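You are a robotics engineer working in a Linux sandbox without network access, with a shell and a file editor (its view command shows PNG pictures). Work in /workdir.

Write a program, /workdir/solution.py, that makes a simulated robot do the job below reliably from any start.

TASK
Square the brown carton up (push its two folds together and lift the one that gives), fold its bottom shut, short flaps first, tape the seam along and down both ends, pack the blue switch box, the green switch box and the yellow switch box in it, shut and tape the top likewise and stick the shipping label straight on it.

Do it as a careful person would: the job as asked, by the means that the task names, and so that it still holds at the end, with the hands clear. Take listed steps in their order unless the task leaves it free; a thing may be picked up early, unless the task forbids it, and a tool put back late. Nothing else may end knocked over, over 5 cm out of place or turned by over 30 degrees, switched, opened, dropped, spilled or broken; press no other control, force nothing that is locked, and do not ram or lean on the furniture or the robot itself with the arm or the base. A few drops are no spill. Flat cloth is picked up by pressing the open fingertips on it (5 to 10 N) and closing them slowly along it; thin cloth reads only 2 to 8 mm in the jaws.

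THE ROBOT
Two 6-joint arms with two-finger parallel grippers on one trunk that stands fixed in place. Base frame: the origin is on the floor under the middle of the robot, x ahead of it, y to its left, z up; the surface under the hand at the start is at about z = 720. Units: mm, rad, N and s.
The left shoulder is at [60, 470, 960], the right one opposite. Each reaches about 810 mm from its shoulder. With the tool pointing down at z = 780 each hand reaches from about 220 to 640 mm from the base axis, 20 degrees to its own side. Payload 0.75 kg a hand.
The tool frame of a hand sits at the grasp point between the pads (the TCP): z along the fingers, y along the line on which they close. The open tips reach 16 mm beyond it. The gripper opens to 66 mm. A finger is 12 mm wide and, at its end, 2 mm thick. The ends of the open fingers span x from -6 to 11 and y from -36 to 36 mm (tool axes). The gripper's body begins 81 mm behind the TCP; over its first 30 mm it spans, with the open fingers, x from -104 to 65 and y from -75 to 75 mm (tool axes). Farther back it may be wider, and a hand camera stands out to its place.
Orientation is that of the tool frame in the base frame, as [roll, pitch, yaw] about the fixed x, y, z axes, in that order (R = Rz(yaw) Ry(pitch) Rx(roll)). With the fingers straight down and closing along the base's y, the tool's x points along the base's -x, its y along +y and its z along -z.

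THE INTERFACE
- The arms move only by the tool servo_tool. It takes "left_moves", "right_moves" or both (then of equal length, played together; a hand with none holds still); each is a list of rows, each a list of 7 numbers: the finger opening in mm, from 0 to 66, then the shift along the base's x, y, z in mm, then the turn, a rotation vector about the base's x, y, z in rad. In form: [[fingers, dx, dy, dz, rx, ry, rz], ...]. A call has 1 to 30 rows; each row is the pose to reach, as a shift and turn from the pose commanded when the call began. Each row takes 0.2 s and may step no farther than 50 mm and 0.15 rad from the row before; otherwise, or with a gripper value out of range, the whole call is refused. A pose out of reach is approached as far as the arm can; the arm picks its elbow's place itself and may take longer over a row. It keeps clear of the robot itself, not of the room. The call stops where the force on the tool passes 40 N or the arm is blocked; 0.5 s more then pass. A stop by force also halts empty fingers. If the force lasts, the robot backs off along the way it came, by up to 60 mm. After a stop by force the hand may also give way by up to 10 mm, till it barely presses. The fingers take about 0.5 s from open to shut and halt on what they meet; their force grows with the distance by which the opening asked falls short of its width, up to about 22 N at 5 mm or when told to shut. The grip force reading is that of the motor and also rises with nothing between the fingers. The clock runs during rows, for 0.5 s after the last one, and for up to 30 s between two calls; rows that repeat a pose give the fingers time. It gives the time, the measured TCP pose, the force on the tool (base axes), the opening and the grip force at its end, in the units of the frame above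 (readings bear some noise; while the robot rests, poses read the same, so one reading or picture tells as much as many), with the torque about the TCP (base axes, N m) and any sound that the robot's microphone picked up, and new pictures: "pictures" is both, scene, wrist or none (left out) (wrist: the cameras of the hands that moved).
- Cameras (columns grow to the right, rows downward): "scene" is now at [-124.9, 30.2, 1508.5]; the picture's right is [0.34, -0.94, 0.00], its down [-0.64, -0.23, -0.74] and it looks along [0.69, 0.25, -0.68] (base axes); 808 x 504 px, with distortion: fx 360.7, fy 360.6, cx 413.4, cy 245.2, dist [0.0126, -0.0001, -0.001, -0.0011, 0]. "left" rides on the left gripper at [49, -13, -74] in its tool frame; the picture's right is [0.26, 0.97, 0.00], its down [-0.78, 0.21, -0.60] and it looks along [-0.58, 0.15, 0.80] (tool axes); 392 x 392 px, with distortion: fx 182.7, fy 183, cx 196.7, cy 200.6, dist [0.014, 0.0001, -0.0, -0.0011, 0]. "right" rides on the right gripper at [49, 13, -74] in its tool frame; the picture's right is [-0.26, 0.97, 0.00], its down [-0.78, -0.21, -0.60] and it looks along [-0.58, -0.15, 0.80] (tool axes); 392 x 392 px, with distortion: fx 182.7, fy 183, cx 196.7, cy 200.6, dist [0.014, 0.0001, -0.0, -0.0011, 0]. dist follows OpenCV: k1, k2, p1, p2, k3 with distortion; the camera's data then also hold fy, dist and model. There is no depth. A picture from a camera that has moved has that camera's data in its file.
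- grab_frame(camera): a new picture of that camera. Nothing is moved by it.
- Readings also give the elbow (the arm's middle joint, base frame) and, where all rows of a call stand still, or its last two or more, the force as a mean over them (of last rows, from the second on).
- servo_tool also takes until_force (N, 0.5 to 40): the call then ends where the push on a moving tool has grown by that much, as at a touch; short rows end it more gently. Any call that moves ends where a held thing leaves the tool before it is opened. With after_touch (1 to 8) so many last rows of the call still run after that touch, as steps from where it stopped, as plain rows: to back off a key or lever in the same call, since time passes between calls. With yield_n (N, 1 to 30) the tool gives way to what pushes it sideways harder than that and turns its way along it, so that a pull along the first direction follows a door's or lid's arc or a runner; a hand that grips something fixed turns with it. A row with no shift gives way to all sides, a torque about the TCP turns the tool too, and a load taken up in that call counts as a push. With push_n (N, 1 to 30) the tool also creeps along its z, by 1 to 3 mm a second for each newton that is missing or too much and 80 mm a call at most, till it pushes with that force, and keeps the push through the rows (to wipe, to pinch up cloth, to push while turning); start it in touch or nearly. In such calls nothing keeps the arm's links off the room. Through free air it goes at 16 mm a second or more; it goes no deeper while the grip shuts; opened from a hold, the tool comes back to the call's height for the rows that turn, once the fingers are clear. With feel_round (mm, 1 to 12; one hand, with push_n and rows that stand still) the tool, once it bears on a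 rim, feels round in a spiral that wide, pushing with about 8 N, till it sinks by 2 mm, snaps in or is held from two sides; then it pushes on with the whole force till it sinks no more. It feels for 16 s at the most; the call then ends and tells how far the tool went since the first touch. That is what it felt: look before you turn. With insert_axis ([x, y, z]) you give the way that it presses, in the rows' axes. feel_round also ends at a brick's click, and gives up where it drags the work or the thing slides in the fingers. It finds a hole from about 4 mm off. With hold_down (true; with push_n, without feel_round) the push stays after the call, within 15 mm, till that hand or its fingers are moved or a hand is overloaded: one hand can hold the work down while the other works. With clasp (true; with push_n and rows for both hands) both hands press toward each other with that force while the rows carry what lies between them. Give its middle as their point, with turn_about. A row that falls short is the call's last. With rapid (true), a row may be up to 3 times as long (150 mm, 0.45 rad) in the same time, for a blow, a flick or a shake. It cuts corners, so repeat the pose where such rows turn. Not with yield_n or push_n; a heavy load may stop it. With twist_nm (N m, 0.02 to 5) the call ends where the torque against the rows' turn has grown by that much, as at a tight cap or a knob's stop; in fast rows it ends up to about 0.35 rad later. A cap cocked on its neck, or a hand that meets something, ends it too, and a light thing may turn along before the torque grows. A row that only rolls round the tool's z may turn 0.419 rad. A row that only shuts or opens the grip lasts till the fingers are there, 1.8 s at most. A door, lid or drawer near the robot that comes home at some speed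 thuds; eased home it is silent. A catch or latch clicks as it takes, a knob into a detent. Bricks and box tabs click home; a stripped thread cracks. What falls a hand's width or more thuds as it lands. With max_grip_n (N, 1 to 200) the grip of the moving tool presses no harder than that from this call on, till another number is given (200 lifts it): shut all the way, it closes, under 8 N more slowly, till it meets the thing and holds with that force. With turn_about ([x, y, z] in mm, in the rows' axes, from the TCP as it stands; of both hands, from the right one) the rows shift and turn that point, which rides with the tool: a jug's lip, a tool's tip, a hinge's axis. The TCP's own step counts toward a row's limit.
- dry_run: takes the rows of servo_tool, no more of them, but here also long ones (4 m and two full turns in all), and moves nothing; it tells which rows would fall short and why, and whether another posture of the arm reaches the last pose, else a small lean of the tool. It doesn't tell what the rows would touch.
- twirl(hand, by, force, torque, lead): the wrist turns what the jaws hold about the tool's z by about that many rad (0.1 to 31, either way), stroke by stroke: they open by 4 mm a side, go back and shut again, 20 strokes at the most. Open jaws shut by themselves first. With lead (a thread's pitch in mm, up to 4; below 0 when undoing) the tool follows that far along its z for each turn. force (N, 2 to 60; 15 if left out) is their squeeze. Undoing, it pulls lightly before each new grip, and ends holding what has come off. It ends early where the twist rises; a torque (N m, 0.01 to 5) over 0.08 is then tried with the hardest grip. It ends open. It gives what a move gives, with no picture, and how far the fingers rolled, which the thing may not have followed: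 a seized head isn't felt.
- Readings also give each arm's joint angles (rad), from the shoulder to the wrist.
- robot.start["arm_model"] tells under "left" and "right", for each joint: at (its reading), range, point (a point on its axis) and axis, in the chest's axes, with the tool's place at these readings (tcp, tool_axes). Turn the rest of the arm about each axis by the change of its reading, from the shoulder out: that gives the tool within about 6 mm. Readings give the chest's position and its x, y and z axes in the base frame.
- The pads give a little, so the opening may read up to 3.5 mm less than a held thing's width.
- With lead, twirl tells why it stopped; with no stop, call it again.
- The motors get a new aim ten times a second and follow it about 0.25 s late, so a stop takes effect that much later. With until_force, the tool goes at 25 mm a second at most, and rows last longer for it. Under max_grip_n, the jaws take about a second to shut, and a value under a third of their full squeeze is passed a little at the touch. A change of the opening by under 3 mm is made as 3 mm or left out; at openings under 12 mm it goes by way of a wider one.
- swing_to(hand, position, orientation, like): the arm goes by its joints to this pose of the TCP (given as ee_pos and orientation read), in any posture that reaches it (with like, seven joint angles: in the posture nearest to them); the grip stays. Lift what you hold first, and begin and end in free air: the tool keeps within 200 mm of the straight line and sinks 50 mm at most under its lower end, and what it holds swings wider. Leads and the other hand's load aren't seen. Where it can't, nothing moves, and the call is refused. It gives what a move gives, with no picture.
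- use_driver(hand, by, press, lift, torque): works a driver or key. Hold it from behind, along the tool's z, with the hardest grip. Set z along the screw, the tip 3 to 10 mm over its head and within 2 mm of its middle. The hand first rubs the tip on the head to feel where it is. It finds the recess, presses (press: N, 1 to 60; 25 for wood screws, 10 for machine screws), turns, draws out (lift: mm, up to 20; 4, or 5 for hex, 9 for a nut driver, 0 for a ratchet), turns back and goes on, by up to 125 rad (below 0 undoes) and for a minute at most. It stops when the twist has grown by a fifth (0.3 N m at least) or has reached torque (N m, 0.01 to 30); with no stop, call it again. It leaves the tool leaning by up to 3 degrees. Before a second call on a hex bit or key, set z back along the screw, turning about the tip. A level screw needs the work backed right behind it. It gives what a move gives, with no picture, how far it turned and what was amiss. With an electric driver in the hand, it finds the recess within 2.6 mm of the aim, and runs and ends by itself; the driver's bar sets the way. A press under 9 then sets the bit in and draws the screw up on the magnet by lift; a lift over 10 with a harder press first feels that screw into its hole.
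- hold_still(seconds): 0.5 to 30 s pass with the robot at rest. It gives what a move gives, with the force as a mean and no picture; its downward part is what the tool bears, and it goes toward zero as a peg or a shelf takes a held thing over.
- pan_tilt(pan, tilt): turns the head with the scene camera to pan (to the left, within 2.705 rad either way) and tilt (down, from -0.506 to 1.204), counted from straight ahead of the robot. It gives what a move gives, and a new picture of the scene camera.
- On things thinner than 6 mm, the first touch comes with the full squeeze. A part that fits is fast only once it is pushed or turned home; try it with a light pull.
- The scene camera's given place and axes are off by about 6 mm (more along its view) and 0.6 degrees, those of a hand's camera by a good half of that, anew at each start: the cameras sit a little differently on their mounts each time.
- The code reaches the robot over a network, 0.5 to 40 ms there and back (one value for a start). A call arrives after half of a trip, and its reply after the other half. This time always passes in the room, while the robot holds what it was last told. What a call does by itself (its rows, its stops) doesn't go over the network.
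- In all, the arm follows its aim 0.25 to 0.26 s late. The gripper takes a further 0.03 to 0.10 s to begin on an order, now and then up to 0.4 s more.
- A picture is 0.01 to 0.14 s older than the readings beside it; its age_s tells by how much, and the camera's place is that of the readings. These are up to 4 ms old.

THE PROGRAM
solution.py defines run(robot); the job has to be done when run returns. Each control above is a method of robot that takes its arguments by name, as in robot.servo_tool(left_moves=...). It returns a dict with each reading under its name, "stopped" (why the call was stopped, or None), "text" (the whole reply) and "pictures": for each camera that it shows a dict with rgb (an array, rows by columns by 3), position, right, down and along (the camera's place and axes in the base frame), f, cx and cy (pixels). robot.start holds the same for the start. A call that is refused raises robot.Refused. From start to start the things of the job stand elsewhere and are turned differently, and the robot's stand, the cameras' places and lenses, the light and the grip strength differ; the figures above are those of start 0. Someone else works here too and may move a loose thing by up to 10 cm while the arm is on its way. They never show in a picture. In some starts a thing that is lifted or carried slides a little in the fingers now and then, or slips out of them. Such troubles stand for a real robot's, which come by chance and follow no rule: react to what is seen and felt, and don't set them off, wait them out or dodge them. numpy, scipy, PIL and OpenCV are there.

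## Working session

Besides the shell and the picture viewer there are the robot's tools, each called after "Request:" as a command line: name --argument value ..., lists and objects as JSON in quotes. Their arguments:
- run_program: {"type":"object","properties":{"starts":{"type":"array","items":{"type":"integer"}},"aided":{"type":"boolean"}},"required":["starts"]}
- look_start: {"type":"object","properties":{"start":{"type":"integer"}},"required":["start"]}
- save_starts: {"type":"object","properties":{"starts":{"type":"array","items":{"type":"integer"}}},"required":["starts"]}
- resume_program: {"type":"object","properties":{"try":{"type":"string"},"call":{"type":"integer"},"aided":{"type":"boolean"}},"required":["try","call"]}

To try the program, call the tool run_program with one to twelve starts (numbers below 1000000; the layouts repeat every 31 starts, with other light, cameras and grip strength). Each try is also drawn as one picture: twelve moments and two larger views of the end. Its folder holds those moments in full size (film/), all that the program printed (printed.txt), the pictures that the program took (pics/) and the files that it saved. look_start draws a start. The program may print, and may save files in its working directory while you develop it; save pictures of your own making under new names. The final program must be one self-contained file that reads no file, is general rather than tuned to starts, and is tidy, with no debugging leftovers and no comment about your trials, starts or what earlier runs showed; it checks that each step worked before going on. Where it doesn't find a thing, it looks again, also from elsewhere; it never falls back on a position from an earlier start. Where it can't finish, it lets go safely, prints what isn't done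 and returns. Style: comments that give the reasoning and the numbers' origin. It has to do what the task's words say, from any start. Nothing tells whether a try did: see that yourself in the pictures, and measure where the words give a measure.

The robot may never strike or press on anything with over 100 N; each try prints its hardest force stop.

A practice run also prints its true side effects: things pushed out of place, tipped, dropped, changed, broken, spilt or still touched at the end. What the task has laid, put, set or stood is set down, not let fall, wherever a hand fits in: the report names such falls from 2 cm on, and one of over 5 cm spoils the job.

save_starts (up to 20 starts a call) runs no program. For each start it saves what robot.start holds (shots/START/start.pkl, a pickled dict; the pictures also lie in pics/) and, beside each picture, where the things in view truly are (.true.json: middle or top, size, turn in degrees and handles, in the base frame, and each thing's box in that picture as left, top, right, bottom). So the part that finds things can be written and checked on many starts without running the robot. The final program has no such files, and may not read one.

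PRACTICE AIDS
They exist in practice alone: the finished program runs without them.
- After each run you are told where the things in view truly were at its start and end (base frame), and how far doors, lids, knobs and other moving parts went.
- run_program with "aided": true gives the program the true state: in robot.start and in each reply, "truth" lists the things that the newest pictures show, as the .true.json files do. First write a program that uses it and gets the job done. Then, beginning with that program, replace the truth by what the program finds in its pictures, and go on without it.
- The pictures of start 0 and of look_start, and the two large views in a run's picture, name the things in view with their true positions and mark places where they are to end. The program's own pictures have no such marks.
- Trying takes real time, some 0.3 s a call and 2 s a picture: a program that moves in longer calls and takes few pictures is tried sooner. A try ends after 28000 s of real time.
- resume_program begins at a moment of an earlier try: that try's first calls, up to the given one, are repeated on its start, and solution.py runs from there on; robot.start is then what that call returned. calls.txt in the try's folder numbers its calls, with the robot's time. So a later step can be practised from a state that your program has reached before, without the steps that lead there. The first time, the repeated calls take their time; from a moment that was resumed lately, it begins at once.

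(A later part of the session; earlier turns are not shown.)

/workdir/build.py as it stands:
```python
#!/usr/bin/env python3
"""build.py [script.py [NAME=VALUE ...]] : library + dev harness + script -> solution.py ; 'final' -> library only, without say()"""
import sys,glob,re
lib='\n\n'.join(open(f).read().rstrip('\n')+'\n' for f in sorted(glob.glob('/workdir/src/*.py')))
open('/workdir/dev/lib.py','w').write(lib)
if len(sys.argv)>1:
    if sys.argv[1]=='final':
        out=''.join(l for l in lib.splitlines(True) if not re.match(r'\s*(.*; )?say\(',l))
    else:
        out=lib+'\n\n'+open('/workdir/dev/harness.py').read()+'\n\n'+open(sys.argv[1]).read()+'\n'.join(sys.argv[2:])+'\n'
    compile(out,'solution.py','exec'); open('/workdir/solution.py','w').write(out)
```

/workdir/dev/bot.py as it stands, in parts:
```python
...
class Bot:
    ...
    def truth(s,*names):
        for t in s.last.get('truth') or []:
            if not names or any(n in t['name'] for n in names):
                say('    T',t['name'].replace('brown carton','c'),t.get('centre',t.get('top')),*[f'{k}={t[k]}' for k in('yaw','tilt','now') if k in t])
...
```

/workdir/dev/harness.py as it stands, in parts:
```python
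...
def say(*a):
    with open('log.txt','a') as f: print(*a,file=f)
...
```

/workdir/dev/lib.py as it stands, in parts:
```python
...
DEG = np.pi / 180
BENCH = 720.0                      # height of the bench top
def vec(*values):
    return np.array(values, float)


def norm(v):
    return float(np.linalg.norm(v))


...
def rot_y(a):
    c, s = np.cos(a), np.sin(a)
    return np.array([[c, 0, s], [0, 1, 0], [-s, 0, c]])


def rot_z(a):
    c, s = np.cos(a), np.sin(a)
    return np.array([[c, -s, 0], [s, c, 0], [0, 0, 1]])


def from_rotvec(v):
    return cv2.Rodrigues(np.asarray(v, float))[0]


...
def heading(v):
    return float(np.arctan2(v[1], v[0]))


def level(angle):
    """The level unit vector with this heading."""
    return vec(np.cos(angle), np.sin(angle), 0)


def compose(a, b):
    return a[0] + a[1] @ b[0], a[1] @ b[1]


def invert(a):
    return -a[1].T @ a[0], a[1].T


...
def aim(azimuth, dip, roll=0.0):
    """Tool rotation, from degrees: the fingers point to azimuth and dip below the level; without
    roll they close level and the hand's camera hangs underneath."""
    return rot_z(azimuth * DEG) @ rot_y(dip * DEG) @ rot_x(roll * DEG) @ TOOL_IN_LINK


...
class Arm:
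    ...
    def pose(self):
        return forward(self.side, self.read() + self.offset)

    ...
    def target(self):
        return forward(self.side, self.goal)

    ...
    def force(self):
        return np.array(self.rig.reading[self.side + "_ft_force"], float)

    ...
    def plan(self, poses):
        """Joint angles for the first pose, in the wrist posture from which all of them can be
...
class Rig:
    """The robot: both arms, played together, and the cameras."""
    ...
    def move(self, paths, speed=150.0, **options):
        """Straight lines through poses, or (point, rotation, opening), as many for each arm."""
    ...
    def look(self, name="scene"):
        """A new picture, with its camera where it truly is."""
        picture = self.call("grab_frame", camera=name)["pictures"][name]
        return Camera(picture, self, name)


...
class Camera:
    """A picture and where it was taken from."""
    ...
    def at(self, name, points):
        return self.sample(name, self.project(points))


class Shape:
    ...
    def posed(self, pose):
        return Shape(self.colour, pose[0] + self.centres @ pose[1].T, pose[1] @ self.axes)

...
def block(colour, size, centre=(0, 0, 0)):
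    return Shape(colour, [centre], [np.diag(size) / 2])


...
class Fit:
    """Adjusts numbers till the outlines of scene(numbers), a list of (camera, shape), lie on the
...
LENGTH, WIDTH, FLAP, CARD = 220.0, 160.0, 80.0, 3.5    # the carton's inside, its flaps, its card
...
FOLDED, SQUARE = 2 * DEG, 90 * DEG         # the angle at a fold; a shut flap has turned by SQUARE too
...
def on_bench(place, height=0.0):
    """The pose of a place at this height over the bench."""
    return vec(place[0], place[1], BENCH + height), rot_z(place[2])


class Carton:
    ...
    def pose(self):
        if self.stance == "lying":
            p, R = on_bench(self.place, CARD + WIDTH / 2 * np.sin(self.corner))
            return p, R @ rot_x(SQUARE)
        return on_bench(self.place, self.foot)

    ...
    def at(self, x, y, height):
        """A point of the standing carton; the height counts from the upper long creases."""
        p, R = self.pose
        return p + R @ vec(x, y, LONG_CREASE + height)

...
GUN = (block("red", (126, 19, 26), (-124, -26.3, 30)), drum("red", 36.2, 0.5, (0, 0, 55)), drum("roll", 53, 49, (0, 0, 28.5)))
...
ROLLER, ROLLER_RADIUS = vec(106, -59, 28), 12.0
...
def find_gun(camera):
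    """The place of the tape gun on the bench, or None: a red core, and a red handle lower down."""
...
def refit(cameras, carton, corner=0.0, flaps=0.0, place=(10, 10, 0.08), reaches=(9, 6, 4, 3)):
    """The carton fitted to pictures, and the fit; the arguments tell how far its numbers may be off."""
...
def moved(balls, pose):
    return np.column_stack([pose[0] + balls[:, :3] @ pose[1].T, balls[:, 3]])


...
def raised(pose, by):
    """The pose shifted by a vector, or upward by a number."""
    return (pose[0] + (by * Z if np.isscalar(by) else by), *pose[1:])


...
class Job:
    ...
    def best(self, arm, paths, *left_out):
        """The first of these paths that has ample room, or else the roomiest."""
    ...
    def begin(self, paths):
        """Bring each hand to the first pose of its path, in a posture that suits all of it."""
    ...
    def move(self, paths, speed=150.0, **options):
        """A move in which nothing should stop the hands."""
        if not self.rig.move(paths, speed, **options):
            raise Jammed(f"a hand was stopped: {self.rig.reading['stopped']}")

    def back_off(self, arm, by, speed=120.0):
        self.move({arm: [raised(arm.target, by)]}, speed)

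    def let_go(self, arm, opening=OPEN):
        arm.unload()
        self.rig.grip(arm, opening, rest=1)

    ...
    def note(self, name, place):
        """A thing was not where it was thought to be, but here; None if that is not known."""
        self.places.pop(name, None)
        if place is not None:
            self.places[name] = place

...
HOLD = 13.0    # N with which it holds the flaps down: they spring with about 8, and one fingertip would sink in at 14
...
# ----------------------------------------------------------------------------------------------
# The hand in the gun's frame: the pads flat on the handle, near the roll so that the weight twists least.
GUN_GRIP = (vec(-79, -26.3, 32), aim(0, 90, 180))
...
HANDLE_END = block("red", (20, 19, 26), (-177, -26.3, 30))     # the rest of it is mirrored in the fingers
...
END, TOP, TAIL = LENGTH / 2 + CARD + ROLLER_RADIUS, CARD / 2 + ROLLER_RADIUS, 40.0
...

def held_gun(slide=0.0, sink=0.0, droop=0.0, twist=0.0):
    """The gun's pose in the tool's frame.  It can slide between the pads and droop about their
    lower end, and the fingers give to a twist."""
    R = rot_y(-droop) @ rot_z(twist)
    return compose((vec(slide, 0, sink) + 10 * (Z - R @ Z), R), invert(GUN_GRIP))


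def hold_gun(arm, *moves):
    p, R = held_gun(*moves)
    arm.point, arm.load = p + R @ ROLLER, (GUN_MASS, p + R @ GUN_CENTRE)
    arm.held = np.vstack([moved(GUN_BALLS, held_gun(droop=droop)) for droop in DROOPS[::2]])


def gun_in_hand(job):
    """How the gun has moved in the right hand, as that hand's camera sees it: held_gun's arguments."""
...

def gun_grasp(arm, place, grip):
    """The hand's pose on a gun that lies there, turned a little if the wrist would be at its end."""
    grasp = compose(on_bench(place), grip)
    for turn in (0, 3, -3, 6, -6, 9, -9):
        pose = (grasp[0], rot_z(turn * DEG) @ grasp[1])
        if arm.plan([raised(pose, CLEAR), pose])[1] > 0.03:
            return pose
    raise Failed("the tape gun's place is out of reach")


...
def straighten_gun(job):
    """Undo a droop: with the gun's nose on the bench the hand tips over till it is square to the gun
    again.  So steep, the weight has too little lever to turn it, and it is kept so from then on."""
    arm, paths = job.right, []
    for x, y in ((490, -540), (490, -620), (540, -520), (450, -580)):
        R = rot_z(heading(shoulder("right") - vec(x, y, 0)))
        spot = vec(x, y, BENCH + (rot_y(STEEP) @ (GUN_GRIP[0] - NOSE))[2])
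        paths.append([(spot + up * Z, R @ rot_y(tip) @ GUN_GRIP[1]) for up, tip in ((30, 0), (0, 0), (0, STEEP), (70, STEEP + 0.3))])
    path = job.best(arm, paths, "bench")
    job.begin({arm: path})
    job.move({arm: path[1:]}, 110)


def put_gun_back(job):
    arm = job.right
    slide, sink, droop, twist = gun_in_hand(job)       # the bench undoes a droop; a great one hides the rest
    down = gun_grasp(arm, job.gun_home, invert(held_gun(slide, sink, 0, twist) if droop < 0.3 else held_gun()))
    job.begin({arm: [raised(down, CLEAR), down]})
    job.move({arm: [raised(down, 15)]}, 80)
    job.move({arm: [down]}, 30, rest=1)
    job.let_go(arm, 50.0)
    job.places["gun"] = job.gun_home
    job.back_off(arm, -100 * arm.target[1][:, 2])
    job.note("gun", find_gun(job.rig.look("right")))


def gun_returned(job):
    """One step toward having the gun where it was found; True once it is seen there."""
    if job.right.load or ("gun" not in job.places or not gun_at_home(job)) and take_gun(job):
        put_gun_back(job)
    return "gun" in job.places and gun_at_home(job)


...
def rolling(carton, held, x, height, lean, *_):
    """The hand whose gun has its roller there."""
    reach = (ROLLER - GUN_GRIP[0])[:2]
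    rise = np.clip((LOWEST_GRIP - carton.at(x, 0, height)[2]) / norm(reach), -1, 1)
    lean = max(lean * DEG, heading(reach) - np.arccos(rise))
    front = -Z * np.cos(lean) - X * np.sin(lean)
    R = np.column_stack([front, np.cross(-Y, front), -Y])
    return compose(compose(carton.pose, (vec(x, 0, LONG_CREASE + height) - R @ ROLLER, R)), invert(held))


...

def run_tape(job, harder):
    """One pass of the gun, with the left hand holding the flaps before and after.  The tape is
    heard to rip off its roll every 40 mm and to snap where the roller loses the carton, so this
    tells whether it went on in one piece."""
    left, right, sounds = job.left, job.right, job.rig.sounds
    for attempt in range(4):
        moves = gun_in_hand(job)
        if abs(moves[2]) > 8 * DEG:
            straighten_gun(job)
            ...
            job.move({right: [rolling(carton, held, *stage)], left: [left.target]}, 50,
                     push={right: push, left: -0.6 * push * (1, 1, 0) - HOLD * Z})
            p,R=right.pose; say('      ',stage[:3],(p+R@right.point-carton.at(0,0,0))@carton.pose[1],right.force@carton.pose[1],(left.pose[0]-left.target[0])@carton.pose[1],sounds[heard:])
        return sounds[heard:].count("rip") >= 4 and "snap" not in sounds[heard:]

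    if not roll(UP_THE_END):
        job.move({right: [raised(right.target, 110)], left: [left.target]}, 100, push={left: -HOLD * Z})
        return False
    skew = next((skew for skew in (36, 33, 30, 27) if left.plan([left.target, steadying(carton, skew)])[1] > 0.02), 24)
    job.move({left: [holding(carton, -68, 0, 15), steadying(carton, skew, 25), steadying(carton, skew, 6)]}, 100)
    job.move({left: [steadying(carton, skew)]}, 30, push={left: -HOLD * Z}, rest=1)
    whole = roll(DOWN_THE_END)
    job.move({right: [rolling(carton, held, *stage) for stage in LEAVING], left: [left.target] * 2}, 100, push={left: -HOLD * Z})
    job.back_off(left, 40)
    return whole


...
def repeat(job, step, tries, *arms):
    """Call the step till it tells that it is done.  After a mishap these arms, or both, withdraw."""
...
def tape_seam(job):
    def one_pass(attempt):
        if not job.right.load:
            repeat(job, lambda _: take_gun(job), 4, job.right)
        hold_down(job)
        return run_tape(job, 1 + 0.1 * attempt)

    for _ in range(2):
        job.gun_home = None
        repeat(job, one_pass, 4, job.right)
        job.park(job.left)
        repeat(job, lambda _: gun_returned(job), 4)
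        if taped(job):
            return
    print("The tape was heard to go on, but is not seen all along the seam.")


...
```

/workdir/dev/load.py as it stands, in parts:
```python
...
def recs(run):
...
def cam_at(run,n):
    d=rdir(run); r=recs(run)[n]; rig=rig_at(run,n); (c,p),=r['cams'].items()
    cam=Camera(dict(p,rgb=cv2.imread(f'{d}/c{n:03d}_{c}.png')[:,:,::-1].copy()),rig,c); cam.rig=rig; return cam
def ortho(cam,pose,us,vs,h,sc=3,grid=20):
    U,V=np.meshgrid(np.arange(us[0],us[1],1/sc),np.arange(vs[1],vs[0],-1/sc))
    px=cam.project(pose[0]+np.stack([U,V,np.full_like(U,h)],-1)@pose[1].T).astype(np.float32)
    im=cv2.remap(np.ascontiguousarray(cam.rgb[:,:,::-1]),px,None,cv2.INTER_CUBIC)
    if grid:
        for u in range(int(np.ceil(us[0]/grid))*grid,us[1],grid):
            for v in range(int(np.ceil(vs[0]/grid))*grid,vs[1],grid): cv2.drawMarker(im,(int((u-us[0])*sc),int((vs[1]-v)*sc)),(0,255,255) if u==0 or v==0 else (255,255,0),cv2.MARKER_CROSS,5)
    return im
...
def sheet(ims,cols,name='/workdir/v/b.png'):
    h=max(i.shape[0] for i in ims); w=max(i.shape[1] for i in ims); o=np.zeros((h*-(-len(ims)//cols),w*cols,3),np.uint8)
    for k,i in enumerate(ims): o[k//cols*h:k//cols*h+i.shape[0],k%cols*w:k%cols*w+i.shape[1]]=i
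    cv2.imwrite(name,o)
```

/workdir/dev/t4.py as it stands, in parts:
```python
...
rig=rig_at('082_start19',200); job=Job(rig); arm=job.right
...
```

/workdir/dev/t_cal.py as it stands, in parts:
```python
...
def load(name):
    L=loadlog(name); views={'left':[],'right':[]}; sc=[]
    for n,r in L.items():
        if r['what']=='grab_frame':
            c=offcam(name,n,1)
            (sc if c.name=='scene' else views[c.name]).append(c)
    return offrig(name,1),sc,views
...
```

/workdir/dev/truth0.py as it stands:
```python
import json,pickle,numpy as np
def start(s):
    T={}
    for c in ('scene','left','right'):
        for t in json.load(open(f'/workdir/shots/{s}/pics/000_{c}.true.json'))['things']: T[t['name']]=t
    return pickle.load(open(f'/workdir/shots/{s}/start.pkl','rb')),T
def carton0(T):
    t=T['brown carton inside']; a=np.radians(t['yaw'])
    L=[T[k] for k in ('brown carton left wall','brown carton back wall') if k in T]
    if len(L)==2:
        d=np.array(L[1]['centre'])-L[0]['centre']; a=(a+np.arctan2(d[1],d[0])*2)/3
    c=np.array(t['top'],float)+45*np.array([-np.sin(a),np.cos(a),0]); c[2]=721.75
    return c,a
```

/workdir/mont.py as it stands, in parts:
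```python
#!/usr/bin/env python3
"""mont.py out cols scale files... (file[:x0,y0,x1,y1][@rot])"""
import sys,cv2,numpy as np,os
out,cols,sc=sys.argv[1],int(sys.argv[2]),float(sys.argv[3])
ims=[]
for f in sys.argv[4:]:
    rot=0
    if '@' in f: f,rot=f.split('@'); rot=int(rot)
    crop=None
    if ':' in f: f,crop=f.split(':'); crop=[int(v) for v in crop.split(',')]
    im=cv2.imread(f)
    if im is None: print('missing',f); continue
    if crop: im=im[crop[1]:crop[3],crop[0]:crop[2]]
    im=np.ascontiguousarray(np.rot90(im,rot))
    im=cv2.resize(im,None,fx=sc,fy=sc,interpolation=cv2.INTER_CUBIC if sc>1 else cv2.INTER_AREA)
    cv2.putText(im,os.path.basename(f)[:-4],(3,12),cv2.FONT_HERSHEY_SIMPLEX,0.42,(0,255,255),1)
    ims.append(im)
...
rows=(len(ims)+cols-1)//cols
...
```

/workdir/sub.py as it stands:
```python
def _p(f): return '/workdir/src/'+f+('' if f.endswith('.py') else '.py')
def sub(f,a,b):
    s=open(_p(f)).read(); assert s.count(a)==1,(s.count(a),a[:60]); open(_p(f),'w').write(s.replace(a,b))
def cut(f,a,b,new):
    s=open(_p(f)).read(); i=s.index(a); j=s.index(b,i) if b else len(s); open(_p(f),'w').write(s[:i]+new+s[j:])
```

Request:
resume_program --try "087_start19" --call 218 --aided true

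```text
start 19: the program ran to its end; ended at 517 s after 48 calls; force stops 0; side effects: ship carton back bottom is still touched; ship carton front bottom is still touched; ship gun is still touched; picture: runs/088_start19/film.png
truly, at the start (base frame, mm): brown carton middle [418.0, -219.0, 722.0], turned -100.0 degrees; blue switch box middle [342.0, -35.0, 743.0], turned 3.0 degrees; brown carton inside top [374.0, -212.0, 803.0], turned -100.0 degrees; green switch box middle [335.0, 62.0, 743.0], turned -1.0 degrees; yellow switch box middle [402.0, 139.0, 743.0], turned 8.0 degrees; shipping label middle [522.0, 21.0, 795.0], turned -92.0 degrees; brown carton back top flap middle [481.0, -392.0, 731.0], turned to 0.0 degrees (shut 90.0, open 0.0); brown carton back wall middle [391.0, -377.0, 731.0], turned to 178.0 degrees (shut 90.0, open 0.0); brown carton front top flap middle [508.0, -234.0, 722.0], turned to 0.0 degrees (shut 90.0, open 0.0); brown carton back bottom flap middle [301.0, -361.0, 731.0], turned to 0.0 degrees (shut 90.0, open 0.0); brown carton left top flap middle [509.0, -204.0, 728.0], turned to 0.0 degrees (shut 90.0, open 0.0); brown carton left wall middle [423.0, -189.0, 728.0], turned to 2.0 degrees (shut 90.0, open 0.0); label feeder middle [548.0, 20.0, 757.0], turned -92.0 degrees; brown carton front bottom flap middle [328.0, -204.0, 722.0], turned to 0.0 degrees (shut 90.0, open 0.0); brown carton left bottom flap middle [337.0, -175.0, 728.0], turned to 0.0 degrees (shut 90.0, open 0.0); leaflet middle [772.0, -313.0, 853.0], turned -90.0 degrees
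truly, at the end (base frame, mm): brown carton middle [332.0, -241.0, 851.0], turned -70.0 degrees; blue switch box middle [632.0, -206.0, 743.0], turned 54.0 degrees; brown carton inside top [409.0, -212.0, 896.0], turned -70.0 degrees; green switch box middle [335.0, 62.0, 743.0], turned -1.0 degrees; yellow switch box middle [402.0, 139.0, 743.0], turned 8.0 degrees; shipping label middle [522.0, 21.0, 795.0], turned -92.0 degrees; brown carton left bottom flap middle [384.0, -143.0, 898.0], turned to 90.0 degrees (shut 90.0, open 0.0); red tape gun middle [479.0, -328.0, 1126.0], turned 124.0 degrees; brown carton left wall middle [369.0, -106.0, 851.0], turned to 91.4 degrees (shut 90.0, open 0.0); brown carton back bottom flap middle [446.0, -194.0, 902.0], turned to 90.3 degrees (shut 90.0, open 0.0); brown carton front bottom flap middle [371.0, -227.0, 902.0], turned to 90.3 degrees (shut 90.0, open 0.0); brown carton right bottom flap middle [432.0, -277.0, 898.0], turned to 90.0 degrees (shut 90.0, open 0.0); brown carton left top flap middle [369.0, -106.0, 764.0], turned to 0.0 degrees (shut 90.0, open 0.0); brown carton front top flap middle [333.0, -241.0, 760.0], turned to 0.2 degrees (shut 90.0, open 0.0); label feeder middle [548.0, 20.0, 757.0], turned -92.0 degrees; leaflet middle [778.0, -314.0, 853.0], turned -92.0 degrees
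truly, parts that move: brown carton back top flap turns from 90 (shut) to 0 (open) degrees: 0 at the start, 0 to 0 on the way, 0 at the end; brown carton back wall turns from 90 (shut) to 0 (open) degrees: 178 at the start, 88.6 to 178 on the way, 88.6 at the end; brown carton front top flap turns from 90 (shut) to 0 (open) degrees: 0 at the start, 0 to 1.3 on the way, 0.2 at the end; brown carton back bottom flap turns from 90 (shut) to 0 (open) degrees: 0 at the start, 0 to 90.3 on the way, 90.3 at the end; brown carton left top flap turns from 90 (shut) to 0 (open) degrees: 0 at the start, 0 to 0 on the way, 0 at the end; brown carton left wall turns from 90 (shut) to 0 (open) degrees: 2 at the start, 2 to 91.4 on the way, 91.4 at the end; brown carton front bottom flap turns from 90 (shut) to 0 (open) degrees: 0 at the start, 0 to 90.3 on the way, 90.3 at the end; brown carton left bottom flap turns from 90 (shut) to 0 (open) degrees: 0 at the start, 0 to 90 on the way, 90 at the end
```

```bash
cd /workdir; grep -E "RES|gun \[|line|Error" runs/088_start19/log.txt | sed 's/  */ /g;s/ \[(.*//' | cut -c1-130; python3 mont.py v/a.png 1 3 $(ls runs/088_start19/c*_scene.png | tail -1):330,110,600,330
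```

```text
 gun [0.7 1. 7.2 1.7]
RES (125.5, -55.0, 72, 2, 0) [124.9 -54.4 -56.1] [ 3.4 0.7 -7.3] 21.9 []
RES (125.5, -40.0, 72, 2, -1) [124.9 -54.8 -42.1] [ 4.1 1.1 -8.2] 21.9 []
RES (125.5, -4, 72, 2, -1) [125.3 -55.1 -5.4] [ 4.3 0.7 -7.7] 21.9 []
 gun [0.4 2. 7.9 1. ]
RES (160.5, -4, 72, 0, 0) [161.1 -54.3 -8.5] [-1.4 -1.3 -1.6] 21.9 []
RES (125.5, -55.0, 72, 3.5, 0) [124.9 0.6 -55.5] [ 4.8 2.3 -7.5] 21.9 []
RES (125.5, -40.0, 72, 3.5, -1) [125.6 0.1 -41.2] [ 4.4 1.8 -8.3] 21.9 []
RES (125.5, -4, 72, 3.5, -1) [125.5 0. -5.5] [ 5.1 1.3 -7.9] 21.9 ['rip']
 gun [ 1. 4.4 9.1 -0.5]
RES (160.5, -4, 72, 0, 0) [160.5 -0.7 -8.9] [-2.6 -2.4 -2.5] 21.9 []
RES (125.5, -55.0, 72, 5, 0) [123.6 53.8 -56. ] [ 6. 1.8 -7.8] 21.9 []
RES (125.5, -40.0, 72, 5, -1) [123.1 54.1 -41. ] [ 6.2 2.8 -7.9] 21.9 []
RES (125.5, -4, 72, 5, -1) [122.7 53.6 -3.9] [ 6.1 2.2 -7.3] 21.9 []
 gun [-0.3 3.2 8.7 -0.4]
RES (160.5, -4, 72, 0, 0) [160.6 52.3 -9.3] [-2.3 -1.9 -2.9] 21.9 []
 gun [-1. 2.3 8.5 0.4]
RES (90, 13.75, -9, 0, 2) [ 88.4 -50.2 18.7] [ 0.6 -0.3 3.9] 21.9 []
RES (50, 13.75, -9, 1, 2) [ 48.5 -51.7 17.3] [ 1.8 -3.1 0.9] 21.9 []
RES (0, 13.75, -9, 1, 2) [ -3.1 -52.5 17. ] [ 2.2 -2.1 1.1] 21.9 []
RES (0, 50, -9, 0, 0) [ -3. -54.9 50.9] [-0.3 0.3 -5.5] 21.9 []
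RES (90, 13.75, -9, 0, 3.5) [89.1 2.7 17.6] [0.9 0.4 5.1] 21.9 ['rip']
RES (50, 13.75, -9, 1, 3.5) [49.5 2.7 16.7] [ 0.9 -2. 2.4] 21.9 ['rip']
RES (0, 13.75, -9, 1, 3.5) [ 0.4 3.7 17.1] [ 2.6 -1.9 3.2] 21.9 ['rip']
RES (0, 50, -9, 0, 0) [-2.6 -1.5 51. ] [-0.2 1.1 -6.6] 21.9 []
RES (90, 13.75, -9, 0, 5) [88.5 57.2 17. ] [ 0. -0.4 6. ] 21.9 []
RES (50, 13.75, -9, 1, 5) [52.4 56.8 16.9] [ 1.9 -2.7 4.8] 21.9 []
RES (0, 13.75, -9, 1, 5) [ 1.2 57. 16.7] [ 2.1 -2.7 5. ] 21.9 []
RES (0, 50, -9, 0, 0) [-3.6 53.4 51.7] [-1.6 0.9 -6. ] 21.9 []
 gun [0. 2.8 7.9 0.3]
```

View /workdir/v/a.png

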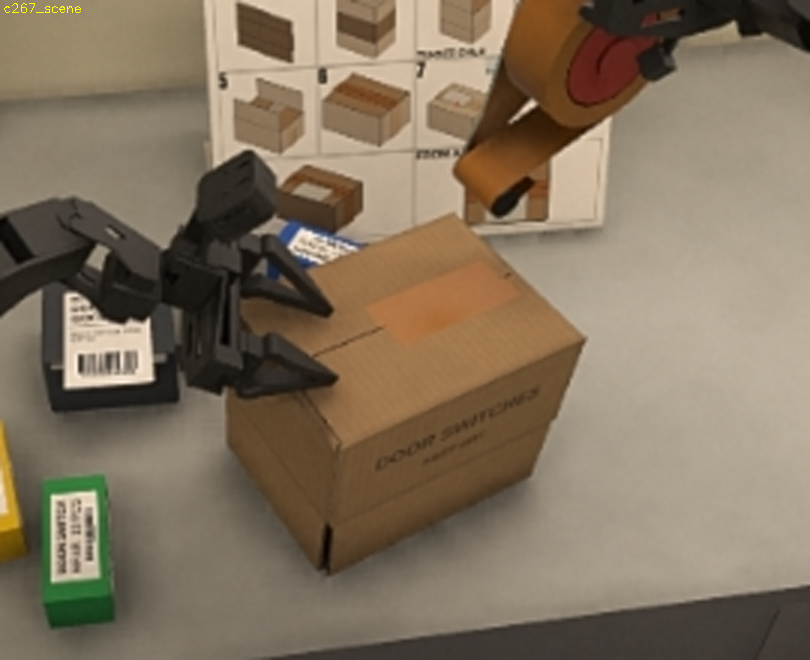

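```bash
cd /workdir; cat > dev/tapetest.py <<'E'
SPY=()
def main(rig,job):
    left,right,sounds=job.left,job.right,rig.sounds
    carton=job.carton=refit([rig.look()],job.carton)[0]
    def see():
        global held
        m=gun_in_hand(job); held=held_gun(*m)
    def go(y,x,h,lean,px=0,pz=0,speed=50,show=True):
        n=len(sounds); push=carton.pose[1]@vec(-px,0,-pz)
        job.move({right:[raised(rolling(carton,held,x,h,lean),carton.pose[1]@(y*Y))],left:[left.target]},speed,push={right:push,left:-0.6*push*(1,1,0)-HOLD*Z})
        p,R=right.pose
        if show: say('RES',(x,h,lean,px,pz),(p+R@right.point-carton.at(0,0,0))@carton.pose[1],right.force@carton.pose[1],right.width,sounds[n:])
    see(); y=0
    for f in (1,2,3,4.5):
        go(y,END+25,-60,72,speed=100,show=False); go(y,END+8,-60,72)
        go(y,END,-60,72,f)
        for h in range(-50,1,10): go(y,END,h,72,f,-1)
        go(y,END+25,-4,72)
    go(0,END+35,50,40,speed=100,show=False); go(0,90,50,-9,speed=100,show=False); see()
    go(y,100,TOP+8,-9,show=False)
    for x in range(100,9,-10): go(y,x,TOP,-9,1,2)
    go(y,0,100,-9)
E
python3 build.py dev/tapetest.py; cd dev; python3 - <<'E'
from load import *
for run in('082_start19','087_start19','088_start19'):
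    last=None
    for n,r in recs(run).items():
        for t in r.get('truth') or []:
            if t['name']=='leaflet' and t['centre']!=last: last=t['centre']; print(run,n,r['where'],t)
E
```

```text
082_start19 1 survey.resync {'name': 'leaflet', 'centre': [772.0, -313.0, 853.0], 'size': [420.0, 193.0, 265.0], 'yaw': -90.0, 'tilt': 0, 'foot_top_z': [720.0, 985.0]}
082_start19 55 carry_box.set_box_down {'name': 'leaflet', 'centre': [774.0, -313.0, 853.0], 'size': [420.0, 193.0, 265.0], 'yaw': -91.0, 'tilt': 0, 'foot_top_z': [720.0, 985.0]}
082_start19 56 carry_box.set_box_down {'name': 'leaflet', 'centre': [778.0, -314.0, 853.0], 'size': [420.0, 193.0, 265.0], 'yaw': -92.0, 'tilt': 0, 'foot_top_z': [720.0, 985.0]}
087_start19 206 run_tape.gun_in_hand {'name': 'leaflet', 'centre': [778.0, -314.0, 853.0], 'size': [420.0, 193.0, 265.0], 'yaw': -92.0, 'tilt': 0, 'foot_top_z': [720.0, 985.0]}
088_start19 220  {'name': 'leaflet', 'centre': [778.0, -314.0, 853.0], 'size': [420.0, 193.0, 265.0], 'yaw': -92.0, 'tilt': 0, 'foot_top_z': [720.0, 985.0]}
```

Request:
resume_program --try "087_start19" --call 218 --aided true

```text
start 19: the program ran to its end; ended at 513 s after 57 calls; force stops 0; side effects: ship carton back bottom is still touched; ship carton front bottom is still touched; ship gun is still touched; picture: runs/089_start19/film.png
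truly, at the start (base frame, mm): brown carton middle [418.0, -219.0, 722.0], turned -100.0 degrees; blue switch box middle [342.0, -35.0, 743.0], turned 3.0 degrees; brown carton inside top [374.0, -212.0, 803.0], turned -100.0 degrees; green switch box middle [335.0, 62.0, 743.0], turned -1.0 degrees; yellow switch box middle [402.0, 139.0, 743.0], turned 8.0 degrees; shipping label middle [522.0, 21.0, 795.0], turned -92.0 degrees; brown carton back top flap middle [481.0, -392.0, 731.0], turned to 0.0 degrees (shut 90.0, open 0.0); brown carton back wall middle [391.0, -377.0, 731.0], turned to 178.0 degrees (shut 90.0, open 0.0); brown carton front top flap middle [508.0, -234.0, 722.0], turned to 0.0 degrees (shut 90.0, open 0.0); brown carton back bottom flap middle [301.0, -361.0, 731.0], turned to 0.0 degrees (shut 90.0, open 0.0); brown carton left top flap middle [509.0, -204.0, 728.0], turned to 0.0 degrees (shut 90.0, open 0.0); brown carton left wall middle [423.0, -189.0, 728.0], turned to 2.0 degrees (shut 90.0, open 0.0); label feeder middle [548.0, 20.0, 757.0], turned -92.0 degrees; brown carton front bottom flap middle [328.0, -204.0, 722.0], turned to 0.0 degrees (shut 90.0, open 0.0); brown carton left bottom flap middle [337.0, -175.0, 728.0], turned to 0.0 degrees (shut 90.0, open 0.0); leaflet middle [772.0, -313.0, 853.0], turned -90.0 degrees
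truly, at the end (base frame, mm): brown carton middle [330.0, -241.0, 851.0], turned -70.0 degrees; blue switch box middle [632.0, -206.0, 743.0], turned 54.0 degrees; brown carton inside top [407.0, -213.0, 896.0], turned -70.0 degrees; green switch box middle [335.0, 62.0, 743.0], turned -1.0 degrees; yellow switch box middle [402.0, 139.0, 743.0], turned 8.0 degrees; shipping label middle [522.0, 21.0, 795.0], turned -92.0 degrees; brown carton left bottom flap middle [383.0, -144.0, 898.0], turned to 90.0 degrees (shut 90.0, open 0.0); red tape gun middle [416.0, -239.0, 1149.0], turned -69.0 degrees; brown carton left wall middle [368.0, -106.0, 851.0], turned to 91.4 degrees (shut 90.0, open 0.0); brown carton back bottom flap middle [444.0, -195.0, 902.0], turned to 90.3 degrees (shut 90.0, open 0.0); brown carton front bottom flap middle [368.0, -227.0, 902.0], turned to 90.3 degrees (shut 90.0, open 0.0); brown carton left top flap middle [368.0, -106.0, 764.0], turned to 0.0 degrees (shut 90.0, open 0.0); brown carton front top flap middle [331.0, -241.0, 760.0], turned to 1.3 degrees (shut 90.0, open 0.0); brown carton right wall middle [444.0, -316.0, 851.0], turned to 91.4 degrees (shut 90.0, open 0.0); label feeder middle [548.0, 20.0, 757.0], turned -92.0 degrees; leaflet middle [778.0, -314.0, 853.0], turned -92.0 degrees
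truly, parts that move: brown carton back top flap turns from 90 (shut) to 0 (open) degrees: 0 at the start, 0 to 0 on the way, 0 at the end; brown carton back wall turns from 90 (shut) to 0 (open) degrees: 178 at the start, 178 to 178 on the way, 178 at the end; brown carton front top flap turns from 90 (shut) to 0 (open) degrees: 0 at the start, 0 to 1.3 on the way, 1.3 at the end; brown carton back bottom flap turns from 90 (shut) to 0 (open) degrees: 0 at the start, 0 to 90.3 on the way, 90.3 at the end; brown carton left top flap turns from 90 (shut) to 0 (open) degrees: 0 at the start, 0 to 0 on the way, 0 at the end; brown carton left wall turns from 90 (shut) to 0 (open) degrees: 2 at the start, 2 to 91.4 on the way, 91.4 at the end; brown carton front bottom flap turns from 90 (shut) to 0 (open) degrees: 0 at the start, 0 to 90.3 on the way, 90.3 at the end; brown carton left bottom flap turns from 90 (shut) to 0 (open) degrees: 0 at the start, 0 to 90 on the way, 90 at the end
```

```bash
cd /workdir; grep -E "RES|gun \[|line|Error" runs/089_start19/log.txt | sed 's/  */ /g;s/ \[(.*//;s/RES//;s/21.9//' | cut -c1-130
```

```text
 gun [0.7 1.3 7.4 1.6]
 (133.5, -60, 72, 0, 0) [133.1 0.1 -60.8] [ 2. 2.1 -7.6]  []
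 (125.5, -60, 72, 1, 0) [124.7 -0.1 -61.5] [ 2.3 0.9 -8.2]  []
 (125.5, -50, 72, 1, -1) [124.4 -0.3 -50.6] [ 3.8 1.3 -8.2]  []
 (125.5, -40, 72, 1, -1) [124.8 0.2 -39.4] [ 3.5 0.5 -7.9]  []
 (125.5, -30, 72, 1, -1) [124.7 0. -29.2] [ 3.5 1.5 -8.1]  []
 (125.5, -20, 72, 1, -1) [125.5 1.4 -19.6] [ 2.5 1.1 -8. ]  []
 (125.5, -10, 72, 1, -1) [124.8 0.3 -10.3] [ 3.2 1.8 -7.6]  []
 (125.5, 0, 72, 1, -1) [124.7 0.1 -0.3] [ 2.9 2.2 -7.6]  []
 (150.5, -4, 72, 0, 0) [150.5 0.2 -8.3] [-2.1 -0.9 -2.3]  []
 (133.5, -60, 72, 0, 0) [134. -0.3 -60.4] [ 2.4 1.9 -9. ]  []
 (125.5, -60, 72, 2, 0) [124.9 0.2 -61.4] [ 3. 1.5 -8. ]  []
 (125.5, -50, 72, 2, -1) [124.8 0.4 -49.2] [ 3.5 2.2 -8.4]  []
 (125.5, -40, 72, 2, -1) [124.6 0. -39.6] [ 3.4 2.6 -7.5]  []
 (125.5, -30, 72, 2, -1) [124.7 -0.1 -29.9] [ 3.2 1.3 -7.8]  []
 (125.5, -20, 72, 2, -1) [124.7 0.1 -19.6] [ 3. 1.9 -7.7]  []
 (125.5, -10, 72, 2, -1) [124.1 -0.8 -10.6] [ 4.9 1.9 -8.2]  []
 (125.5, 0, 72, 2, -1) [124.2 -0.4 0.2] [ 4.7 2.3 -7.8]  []
 (150.5, -4, 72, 0, 0) [149.7 -0.7 -8.2] [-2. -1.9 -3. ]  []
 (133.5, -60, 72, 0, 0) [133.6 0.3 -62.3] [ 2.9 1.3 -7.5]  []
 (125.5, -60, 72, 3, 0) [124.3 0.9 -62.8] [ 4.2 1.3 -7.4]  []
 (125.5, -50, 72, 3, -1) [124.4 0.1 -52.2] [ 4.6 1.1 -7.7]  []
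 (125.5, -40, 72, 3, -1) [124.8 0.3 -42.2] [ 4.9 1.2 -8. ]  []
 (125.5, -30, 72, 3, -1) [124.6 0.3 -31.7] [ 4.7 2.2 -8.9]  []
 (125.5, -20, 72, 3, -1) [124.8 0.4 -21.1] [ 3.2 1.6 -7.9]  []
 (125.5, -10, 72, 3, -1) [124.4 0.1 -12. ] [ 4.1 2.7 -7.9]  []
 (125.5, 0, 72, 3, -1) [124.4 0.1 -1.4] [ 3.3 3. -7.8]  []
 (150.5, -4, 72, 0, 0) [149.8 -0.8 -8.1] [-2.4 -1.1 -1.7]  []
 (133.5, -60, 72, 0, 0) [134.9 0.4 -61.2] [ 2.8 1.4 -7.4]  []
 (125.5, -60, 72, 4.5, 0) [123.5 -0.7 -61.4] [ 4.8 1.5 -8.2]  []
 (125.5, -50, 72, 4.5, -1) [123.2 -0.3 -51.8] [ 5.4 1.7 -8.4]  []
 (125.5, -40, 72, 4.5, -1) [123.2 -0.3 -42.6] [ 5. 2.1 -7.8]  []
 (125.5, -30, 72, 4.5, -1) [123.1 -0.7 -33.1] [ 6. 1.7 -8.8]  ['rip']
 (125.5, -20, 72, 4.5, -1) [123.5 -0. -21.7] [ 5.9 1.9 -7.3]  []
 (125.5, -10, 72, 4.5, -1) [123.3 -0.5 -12.5] [ 5.9 1.4 -7.8]  ['rip']
 (125.5, 0, 72, 4.5, -1) [123.7 -0.2 -2. ] [ 6. 1.9 -8. ]  []
 (150.5, -4, 72, 0, 0) [150.7 -1.2 -7.9] [-2.9 -2.5 -2. ]  []
 gun [0.3 1.9 7.8 0.3]
 (100, 13.75, -9, 1, 2) [94.5 2.4 15.8] [-0. -0.6 2.3]  ['rip']
 (90, 13.75, -9, 1, 2) [89. 4.2 17.3] [ 1.5 -2.4 2.2]  []
 (80, 13.75, -9, 1, 2) [78.4 2.7 16.4] [ 1. -3.2 1.1]  []
 (70, 13.75, -9, 1, 2) [66.5 3.9 16.5] [-0. -2.7 0.7]  ['rip']
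 (60, 13.75, -9, 1, 2) [57.8 3.8 16.3] [ 1.5 -2.8 0.9]  []
 (50, 13.75, -9, 1, 2) [46.9 3.2 16.1] [ 1.6 -1.8 0.7]  ['rip']
 (40, 13.75, -9, 1, 2) [39. 3.1 15.9] [ 1.6 -3.3 0.6]  []
 (30, 13.75, -9, 1, 2) [28.4 2.2 15.2] [ 2.1 -1.8 0.8]  ['rip']
 (20, 13.75, -9, 1, 2) [16.7 1.6 15.7] [ 2. -2.8 1.7]  []
 (10, 13.75, -9, 1, 2) [ 8. 3.1 15.8] [ 2. -2.5 1.3]  []
 (0, 100, -9, 0, 0) [ 0.1 -1.3 100.7] [-0.9 0.5 -5.7]  []
```

```bash
cd /workdir/dev; python3 - <<'E'
import json,glob
for s in range(31):
    d={}
    for g in glob.glob(f'/workdir/shots/{s}/pics/*.true.json'):
        j=json.load(open(g))
        for t in (j if isinstance(j,list) else j.get('things',[])): d[t['name']]=t
    t=d.get('leaflet'); print(s,t and (t['centre'][:2],t['yaw'],t['size'][1]),end='; ')
E
cat > t3.py <<'E'
from load import *
import lib,time
lib.say=lambda*a:None
ims=[]
FRONT_=block("red",(16,19,26),(-69,-26.3,30))
for run,n in [('087',n) for n in(201,206,218,230,235,247,250,262,267,284)]+[('082_start19',216),('082_start22',126),('082_start22',150),('082_start22',458)]:
    cam=cam_at(run,n); arm=cam.rig.right; t=cam.rig.truth.get('red tape gun'); out=[]
    for parts in ((GUN[1],HANDLE_END),(GUN[1],HANDLE_END,FRONT_),(GUN[1],GUN[0]),(GUN[1],HANDLE_END,GUN[2])):
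        scene=lambda x:[(cam,part.posed(compose(arm.pose,held_gun(*x)))) for part in parts]
        fits=[Fit(scene,(sl,0,dr*DEG,0),(8,4,.15,.05),(40,28,20,15,15),spacing=3) for sl,dr in((0,0),(0,17),(0,35),(0,52),(18,0),(36,0),(60,0))]
        f=max(fits,key=lambda f:(np.abs(f.misses)<2.5).sum()); out.append(f"{np.round(f.x/(1,1,DEG,DEG)).astype(int)} {(np.abs(f.misses)<2.5).sum()}")
    print(run,n,' | '.join(out))
E
python3 t3.py
```

```text
0 None; 1 None; 2 None; 3 None; 4 None; 5 None; 6 None; 7 None; 8 None; 9 None; 10 None; 11 None; 12 None; 13 None; 14 None; 15 ([817.0, -180.0], -90.0, 193.0); 16 None; 17 None; 18 None; 19 ([772.0, -313.0], -90.0, 193.0); 20 None; 21 None; 22 None; 23 None; 24 None; 25 None; 26 None; 27 None; 28 None; 29 None; 30 None; 087 201 [ 2 -1 53  0] 38 | [ 2 -1 53  0] 50 | [ 2 -2 54  0] 96 | [ 1  1 51 -1] 134
087 206 [-1 -1 12  2] 35 | [-1  0 12  1] 47 | [-1  1 12  1] 86 | [7 4 0 0] 87
087 218 [0 2 8 1] 32 | [0 2 8 1] 49 | [0 3 8 1] 89 | [ 3  0  7 -1] 71
087 230 [10  4 10  4] 32 | [10  6 12  4] 43 | [10  6 11  3] 92 | [17  0  0  3] 58
087 235 [13  3  1  0] 21 | [13  2  1  0] 37 | [12  3  1  0] 62 | [15 -1 -1  0] 53
087 247 [37  0  4  3] 25 | [28  0  2  3] 33 | [-1  0  2  5] 60 | [29 -4 -1  3] 43
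087 250 [ 3  1 -6  1] 15 | [26  0  0  0] 38 | [26  0  0 -1] 69 | [29 -1 -9  2] 26
087 262 [64  0  1  1] 22 | [41  3  2  2] 32 | [41  4  3  1] 73 | [39  1  0  2] 23
087 267 [ 5  1 -6  2] 26 | [11  1 -4  2] 41 | [23  2 -1  1] 83 | [ 5  1 -6  2] 26
087 284 [62  0  2  0] 22 | [33  3  3  1] 23 | [57  6  5  0] 63 | [62  0  2  0] 22
082_start19 216 [-2  2 29  3] 29 | [-2  0 30  3] 45 | [-2  1 27  3] 86 | [-1  4 37  0] 51
082_start22 126 [0 2 2 0] 19 | [0 1 1 0] 31 | [0 1 1 0] 61 | [-1  0  1 -1] 60
082_start22 150 [ 2 -1  0  2] 31 | [2 0 0 2] 49 | [ 1 -1  1  2] 100 | [ 1 -1  1  1] 103
082_start22 458 [0 2 1 0] 18 | [0 2 1 0] 31 | [ 0  2  1 -1] 64 | [ 0  2  0 -1] 64
```

```bash
cd /workdir; python3 - <<'E'
from sub import *
cut('k_tape','# The hand in the gun','def held_gun','''# The hand in the gun's frame: the pads flat on the handle, near the roll so that the weight turns it least.
GUN_GRIP = (vec(-75, -26.3, 32), aim(0, 90, 180))
GUN_MASS, GUN_CENTRE = 0.42, vec(-31, -17, 28)     # from the motors' torques with the gun in hand
GUN_BALLS = np.array([(-168, -27, 27, 24), (-125, -27, 27, 24), (68, -45, 28, 40), (100, -55, 28, 33),
                      *[(*(28 * level(k * np.pi / 3) + 28 * Z), 37) for k in range(6)]], float)
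# What the hand's camera goes by: the core and the handle's ends; its middle is mirrored in the fingers.
GUN_MARKS = (GUN[1], block("red", (20, 19, 26), (-177, -26.3, 30)), block("red", (16, 19, 26), (-69, -26.3, 30)))
# Lifted flat in a weak grip, the gun droops by up to 55 degrees, so its nose needs this lift to clear the bench.
NOSE, STEEP, CLEAR = vec(110, -60, 0), 55 * DEG, 200.0
# The roller's way: place along the carton, height over the creases, the gun's lean, and newtons
# toward the left and downward.  Tape sticks from 3 N on.  The lean follows the pressing, since a
# twist of 0.8 N m pries a weak grip open.  The soft arm would hang on a corner, so the roller goes
# right past each one before it presses the next face.
END, TOP, TAIL, PRESS = LENGTH / 2 + CARD + ROLLER_RADIUS, CARD / 2 + ROLLER_RADIUS, 42.0, 5.5
COMING = ((END + 45, -10, 54), (END + 35, -TAIL, 72), (END + 8, -TAIL, 72))
UP_THE_END = ((END, -TAIL, 72, 3, 0), (END, -TAIL, 72, PRESS, 0), (END, -25, 72, PRESS, -1), (END, -2, 72, PRESS, -1),
              (END, TOP + 2, 45, 1.5, 0), (END - 22, TOP + 3, 8, 0, 0), (END - 27, TOP, -5, 1, 6), (0, TOP, -9, 1.5, 6))
DOWN_THE_END = ((-70, TOP, -12, 1.5, 6), (18 - END, TOP, -22, 1.5, 6), (-END - 4, 9, -50, 0, 0), (-END - 4, -5, -74, 0, 0),
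                (-END, -7, -74, -3, 0), (-END, -7, -74, -PRESS, 0), (-END, -22, -76, -PRESS, 1), (-END, -TAIL - 4, -76, -PRESS, 1))
LEAVING = ((-END - 25, -TAIL, -76), (-END - 50, 80, -50))
LOWEST_GRIP = 900.0                # the hand hangs 60 mm below this, over the robot's own table


''')
cut('k_tape','    arm.held = np.vstack','def gun_grasp','''    arm.held = np.vstack([moved(GUN_BALLS, held_gun(droop=droop)) for droop in (0, STEEP / 2, STEEP)])


def gun_in_hand(job, guesses=((0, 0), (0, 0.3), (0, 0.6), (0, 0.9), (18, 0), (36, 0))):
    """How the gun has moved in the right hand, as that hand's camera sees it: held_gun's
    arguments.  The guesses are of its slide and droop."""
    arm, camera = job.right, job.rig.look("right")

    def scene(x):
        return [(camera, part.posed(compose(arm.pose, held_gun(*x)))) for part in GUN_MARKS]

    fits = [Fit(scene, (slide, 0, droop, 0), (8, 4, 0.15, 0.07), (40, 28, 20, 15, 15), spacing=3) for slide, droop in guesses]
    moves = max(fits, key=lambda fit: (np.abs(fit.misses) < 2.5).sum()).x
    say('      gun',moves/(1,1,DEG,DEG),max(int((np.abs(f.misses) < 2.5).sum()) for f in fits))
    hold_gun(arm, *moves)
    return moves


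''')
cut('k_tape','        paths.append([(spot + up','def gun_returned','''        paths.append([(spot + up * Z, R @ rot_y(tip) @ GUN_GRIP[1])
                      for up, tip in ((35, 0), (0, 0), (0, STEEP), (20, STEEP + 0.17), (80, STEEP + 0.3))])
    path = job.best(arm, paths, "bench")
    job.begin({arm: path})
    job.move({arm: path[1:]}, 110)


def put_gun_back(job):
    """Over its place, the gun is laid down about its nose, however far it droops."""
    arm = job.right
    slide, sink, droop, twist = gun_in_hand(job)
    down = gun_grasp(arm, job.gun_home, invert(held_gun(slide, sink, 0, twist) if droop < 0.3 else held_gun()))
    job.begin({arm: [raised(down, CLEAR + max(slide, 0)), down]})
    nose, droop = compose(on_bench(job.gun_home), (NOSE, np.eye(3)))[0], gun_in_hand(job)[2] + slide / 100
    axis = level(job.gun_home[2] + SQUARE)
    arc = [(nose + from_rotvec(axis * angle) @ (down[0] - nose), down[1]) for angle in np.linspace(np.clip(droop, 0.1, 1.2), 0.08, 5)]
    job.move({arm: [raised(arc[0], 12)] + arc}, 90)
    job.move({arm: [down]}, 30, rest=1)
    job.let_go(arm, 50.0)
    job.places["gun"] = job.gun_home
    job.back_off(arm, -100 * arm.target[1][:, 2])
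    job.note("gun", find_gun(job.rig.look("right")))


''')
cut('k_tape','    reach = (ROLLER','    front = ','''    roller, reach = carton.at(x, 0, height)[2], (ROLLER - GUN_GRIP[0])[:2]
    least = heading(reach) - np.arccos(np.clip((LOWEST_GRIP - roller) / norm(reach), -1, 1))
    most = heading(ROLLER) + np.arccos(np.clip((BENCH + 60 - roller) / norm(ROLLER[:2]), -1, 1))     # the roll over the bench
    lean = np.clip(lean * DEG, least, most)
''')
cut('k_tape','def run_tape','    skew = next','''def ready_gun(job):
    """Bring the gun before the carton; how it sits in the fingers, or None if it had to be laid down."""
    for attempt in range(4):
        moves = slide, _, droop, _ = gun_in_hand(job)
        if abs(droop) > 9 * DEG:
            straighten_gun(job)
        elif abs(slide) > 12:
            break
        elif attempt:
            return moves
        job.begin({job.right: [rolling(job.carton, held_gun(), *stage) for stage in COMING + UP_THE_END + DOWN_THE_END + LEAVING]})
    put_gun_back(job)


def run_tape(job, harder):
    """One pass of the gun, with the left hand holding the flaps before and after.  The tape is
    heard to rip off its roll every 20 or 40 mm and to snap where the roller loses the carton, so
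    this tells whether it went on in one piece."""
    left, right, sounds = job.left, job.right, job.rig.sounds
    moves = ready_gun(job)
    if moves is None:
        return False
    carton, fit = refit([job.rig.look()], job.carton)
    say('   refit',carton.place/(1,1,DEG),fit.share)
    job.carton = carton = carton if fit.share > 0.3 else job.carton
    held, (middle, R) = held_gun(*moves), carton.pose
    job.move({right: [rolling(carton, held, *stage) for stage in COMING]}, 80)

    def roll(stages):
        nonlocal held
        heard, off = len(sounds), 0.0
        for x, height, lean, leftward, downward in stages:
            push = R @ vec(-leftward, 0, -downward) * harder     # the left hand pushes back, or the light carton would slide
            job.move({right: [rolling(carton, held, x + off, height, lean)], left: [left.target]}, 50,
                     push={right: push, left: -0.6 * push * (1, 1, 0) - HOLD * Z})
            if abs(leftward) > 2:      # the fingers give, and the wall is where the roller meets it
                held = held_gun(*gun_in_hand(job, [moves[::2]]))
                off = np.clip((compose(right.pose, (right.point, np.eye(3)))[0] - middle) @ R[:, 0] - x, -12, 12)
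            p,Q=right.pose; say('      ',(x,height,lean),(p+Q@right.point-carton.at(0,0,0))@R,right.force@R,sounds[heard:])
        return sounds[heard:].count("rip") >= 4 and "snap" not in sounds[heard:]

    if not roll(UP_THE_END):
        job.move({right: [raised(right.target, 110)], left: [left.target]}, 100, push={left: -HOLD * Z})
        return False
    held = held_gun(*gun_in_hand(job, [moves[::2]]))
''')
sub('p_run','repeat(job, one_pass, 4, job.right)','repeat(job, one_pass, 5, job.right)')
sub('k_tape','if arm.plan([raised(pose, CLEAR), pose])','if arm.plan([raised(pose, CLEAR), pose])') if 0 else None
E
python3 build.py; cd dev; cat > t6.py <<'E'
from load import *
from truth0 import start
ims=[]
for s in range(31):
    st,T=start(s)
    class B: start=st
    cam=Camera(st['pictures']['scene'],Rig(B),'scene')
    im=ortho(cam,(vec(0,0,720),rot_z(-SQUARE)),(-300,620),(620,800),0,sc=.55,grid=0)
    for x in (670,720): cv2.line(im,(0,int((800-x)*.55)),(600,int((800-x)*.55)),(0,0,255),1)
    cv2.putText(im,str(s),(2,14),0,.5,(0,255,255),2); ims.append(im)
sheet(ims,3)
E
python3 t6.py
```

```text
(no output)
```

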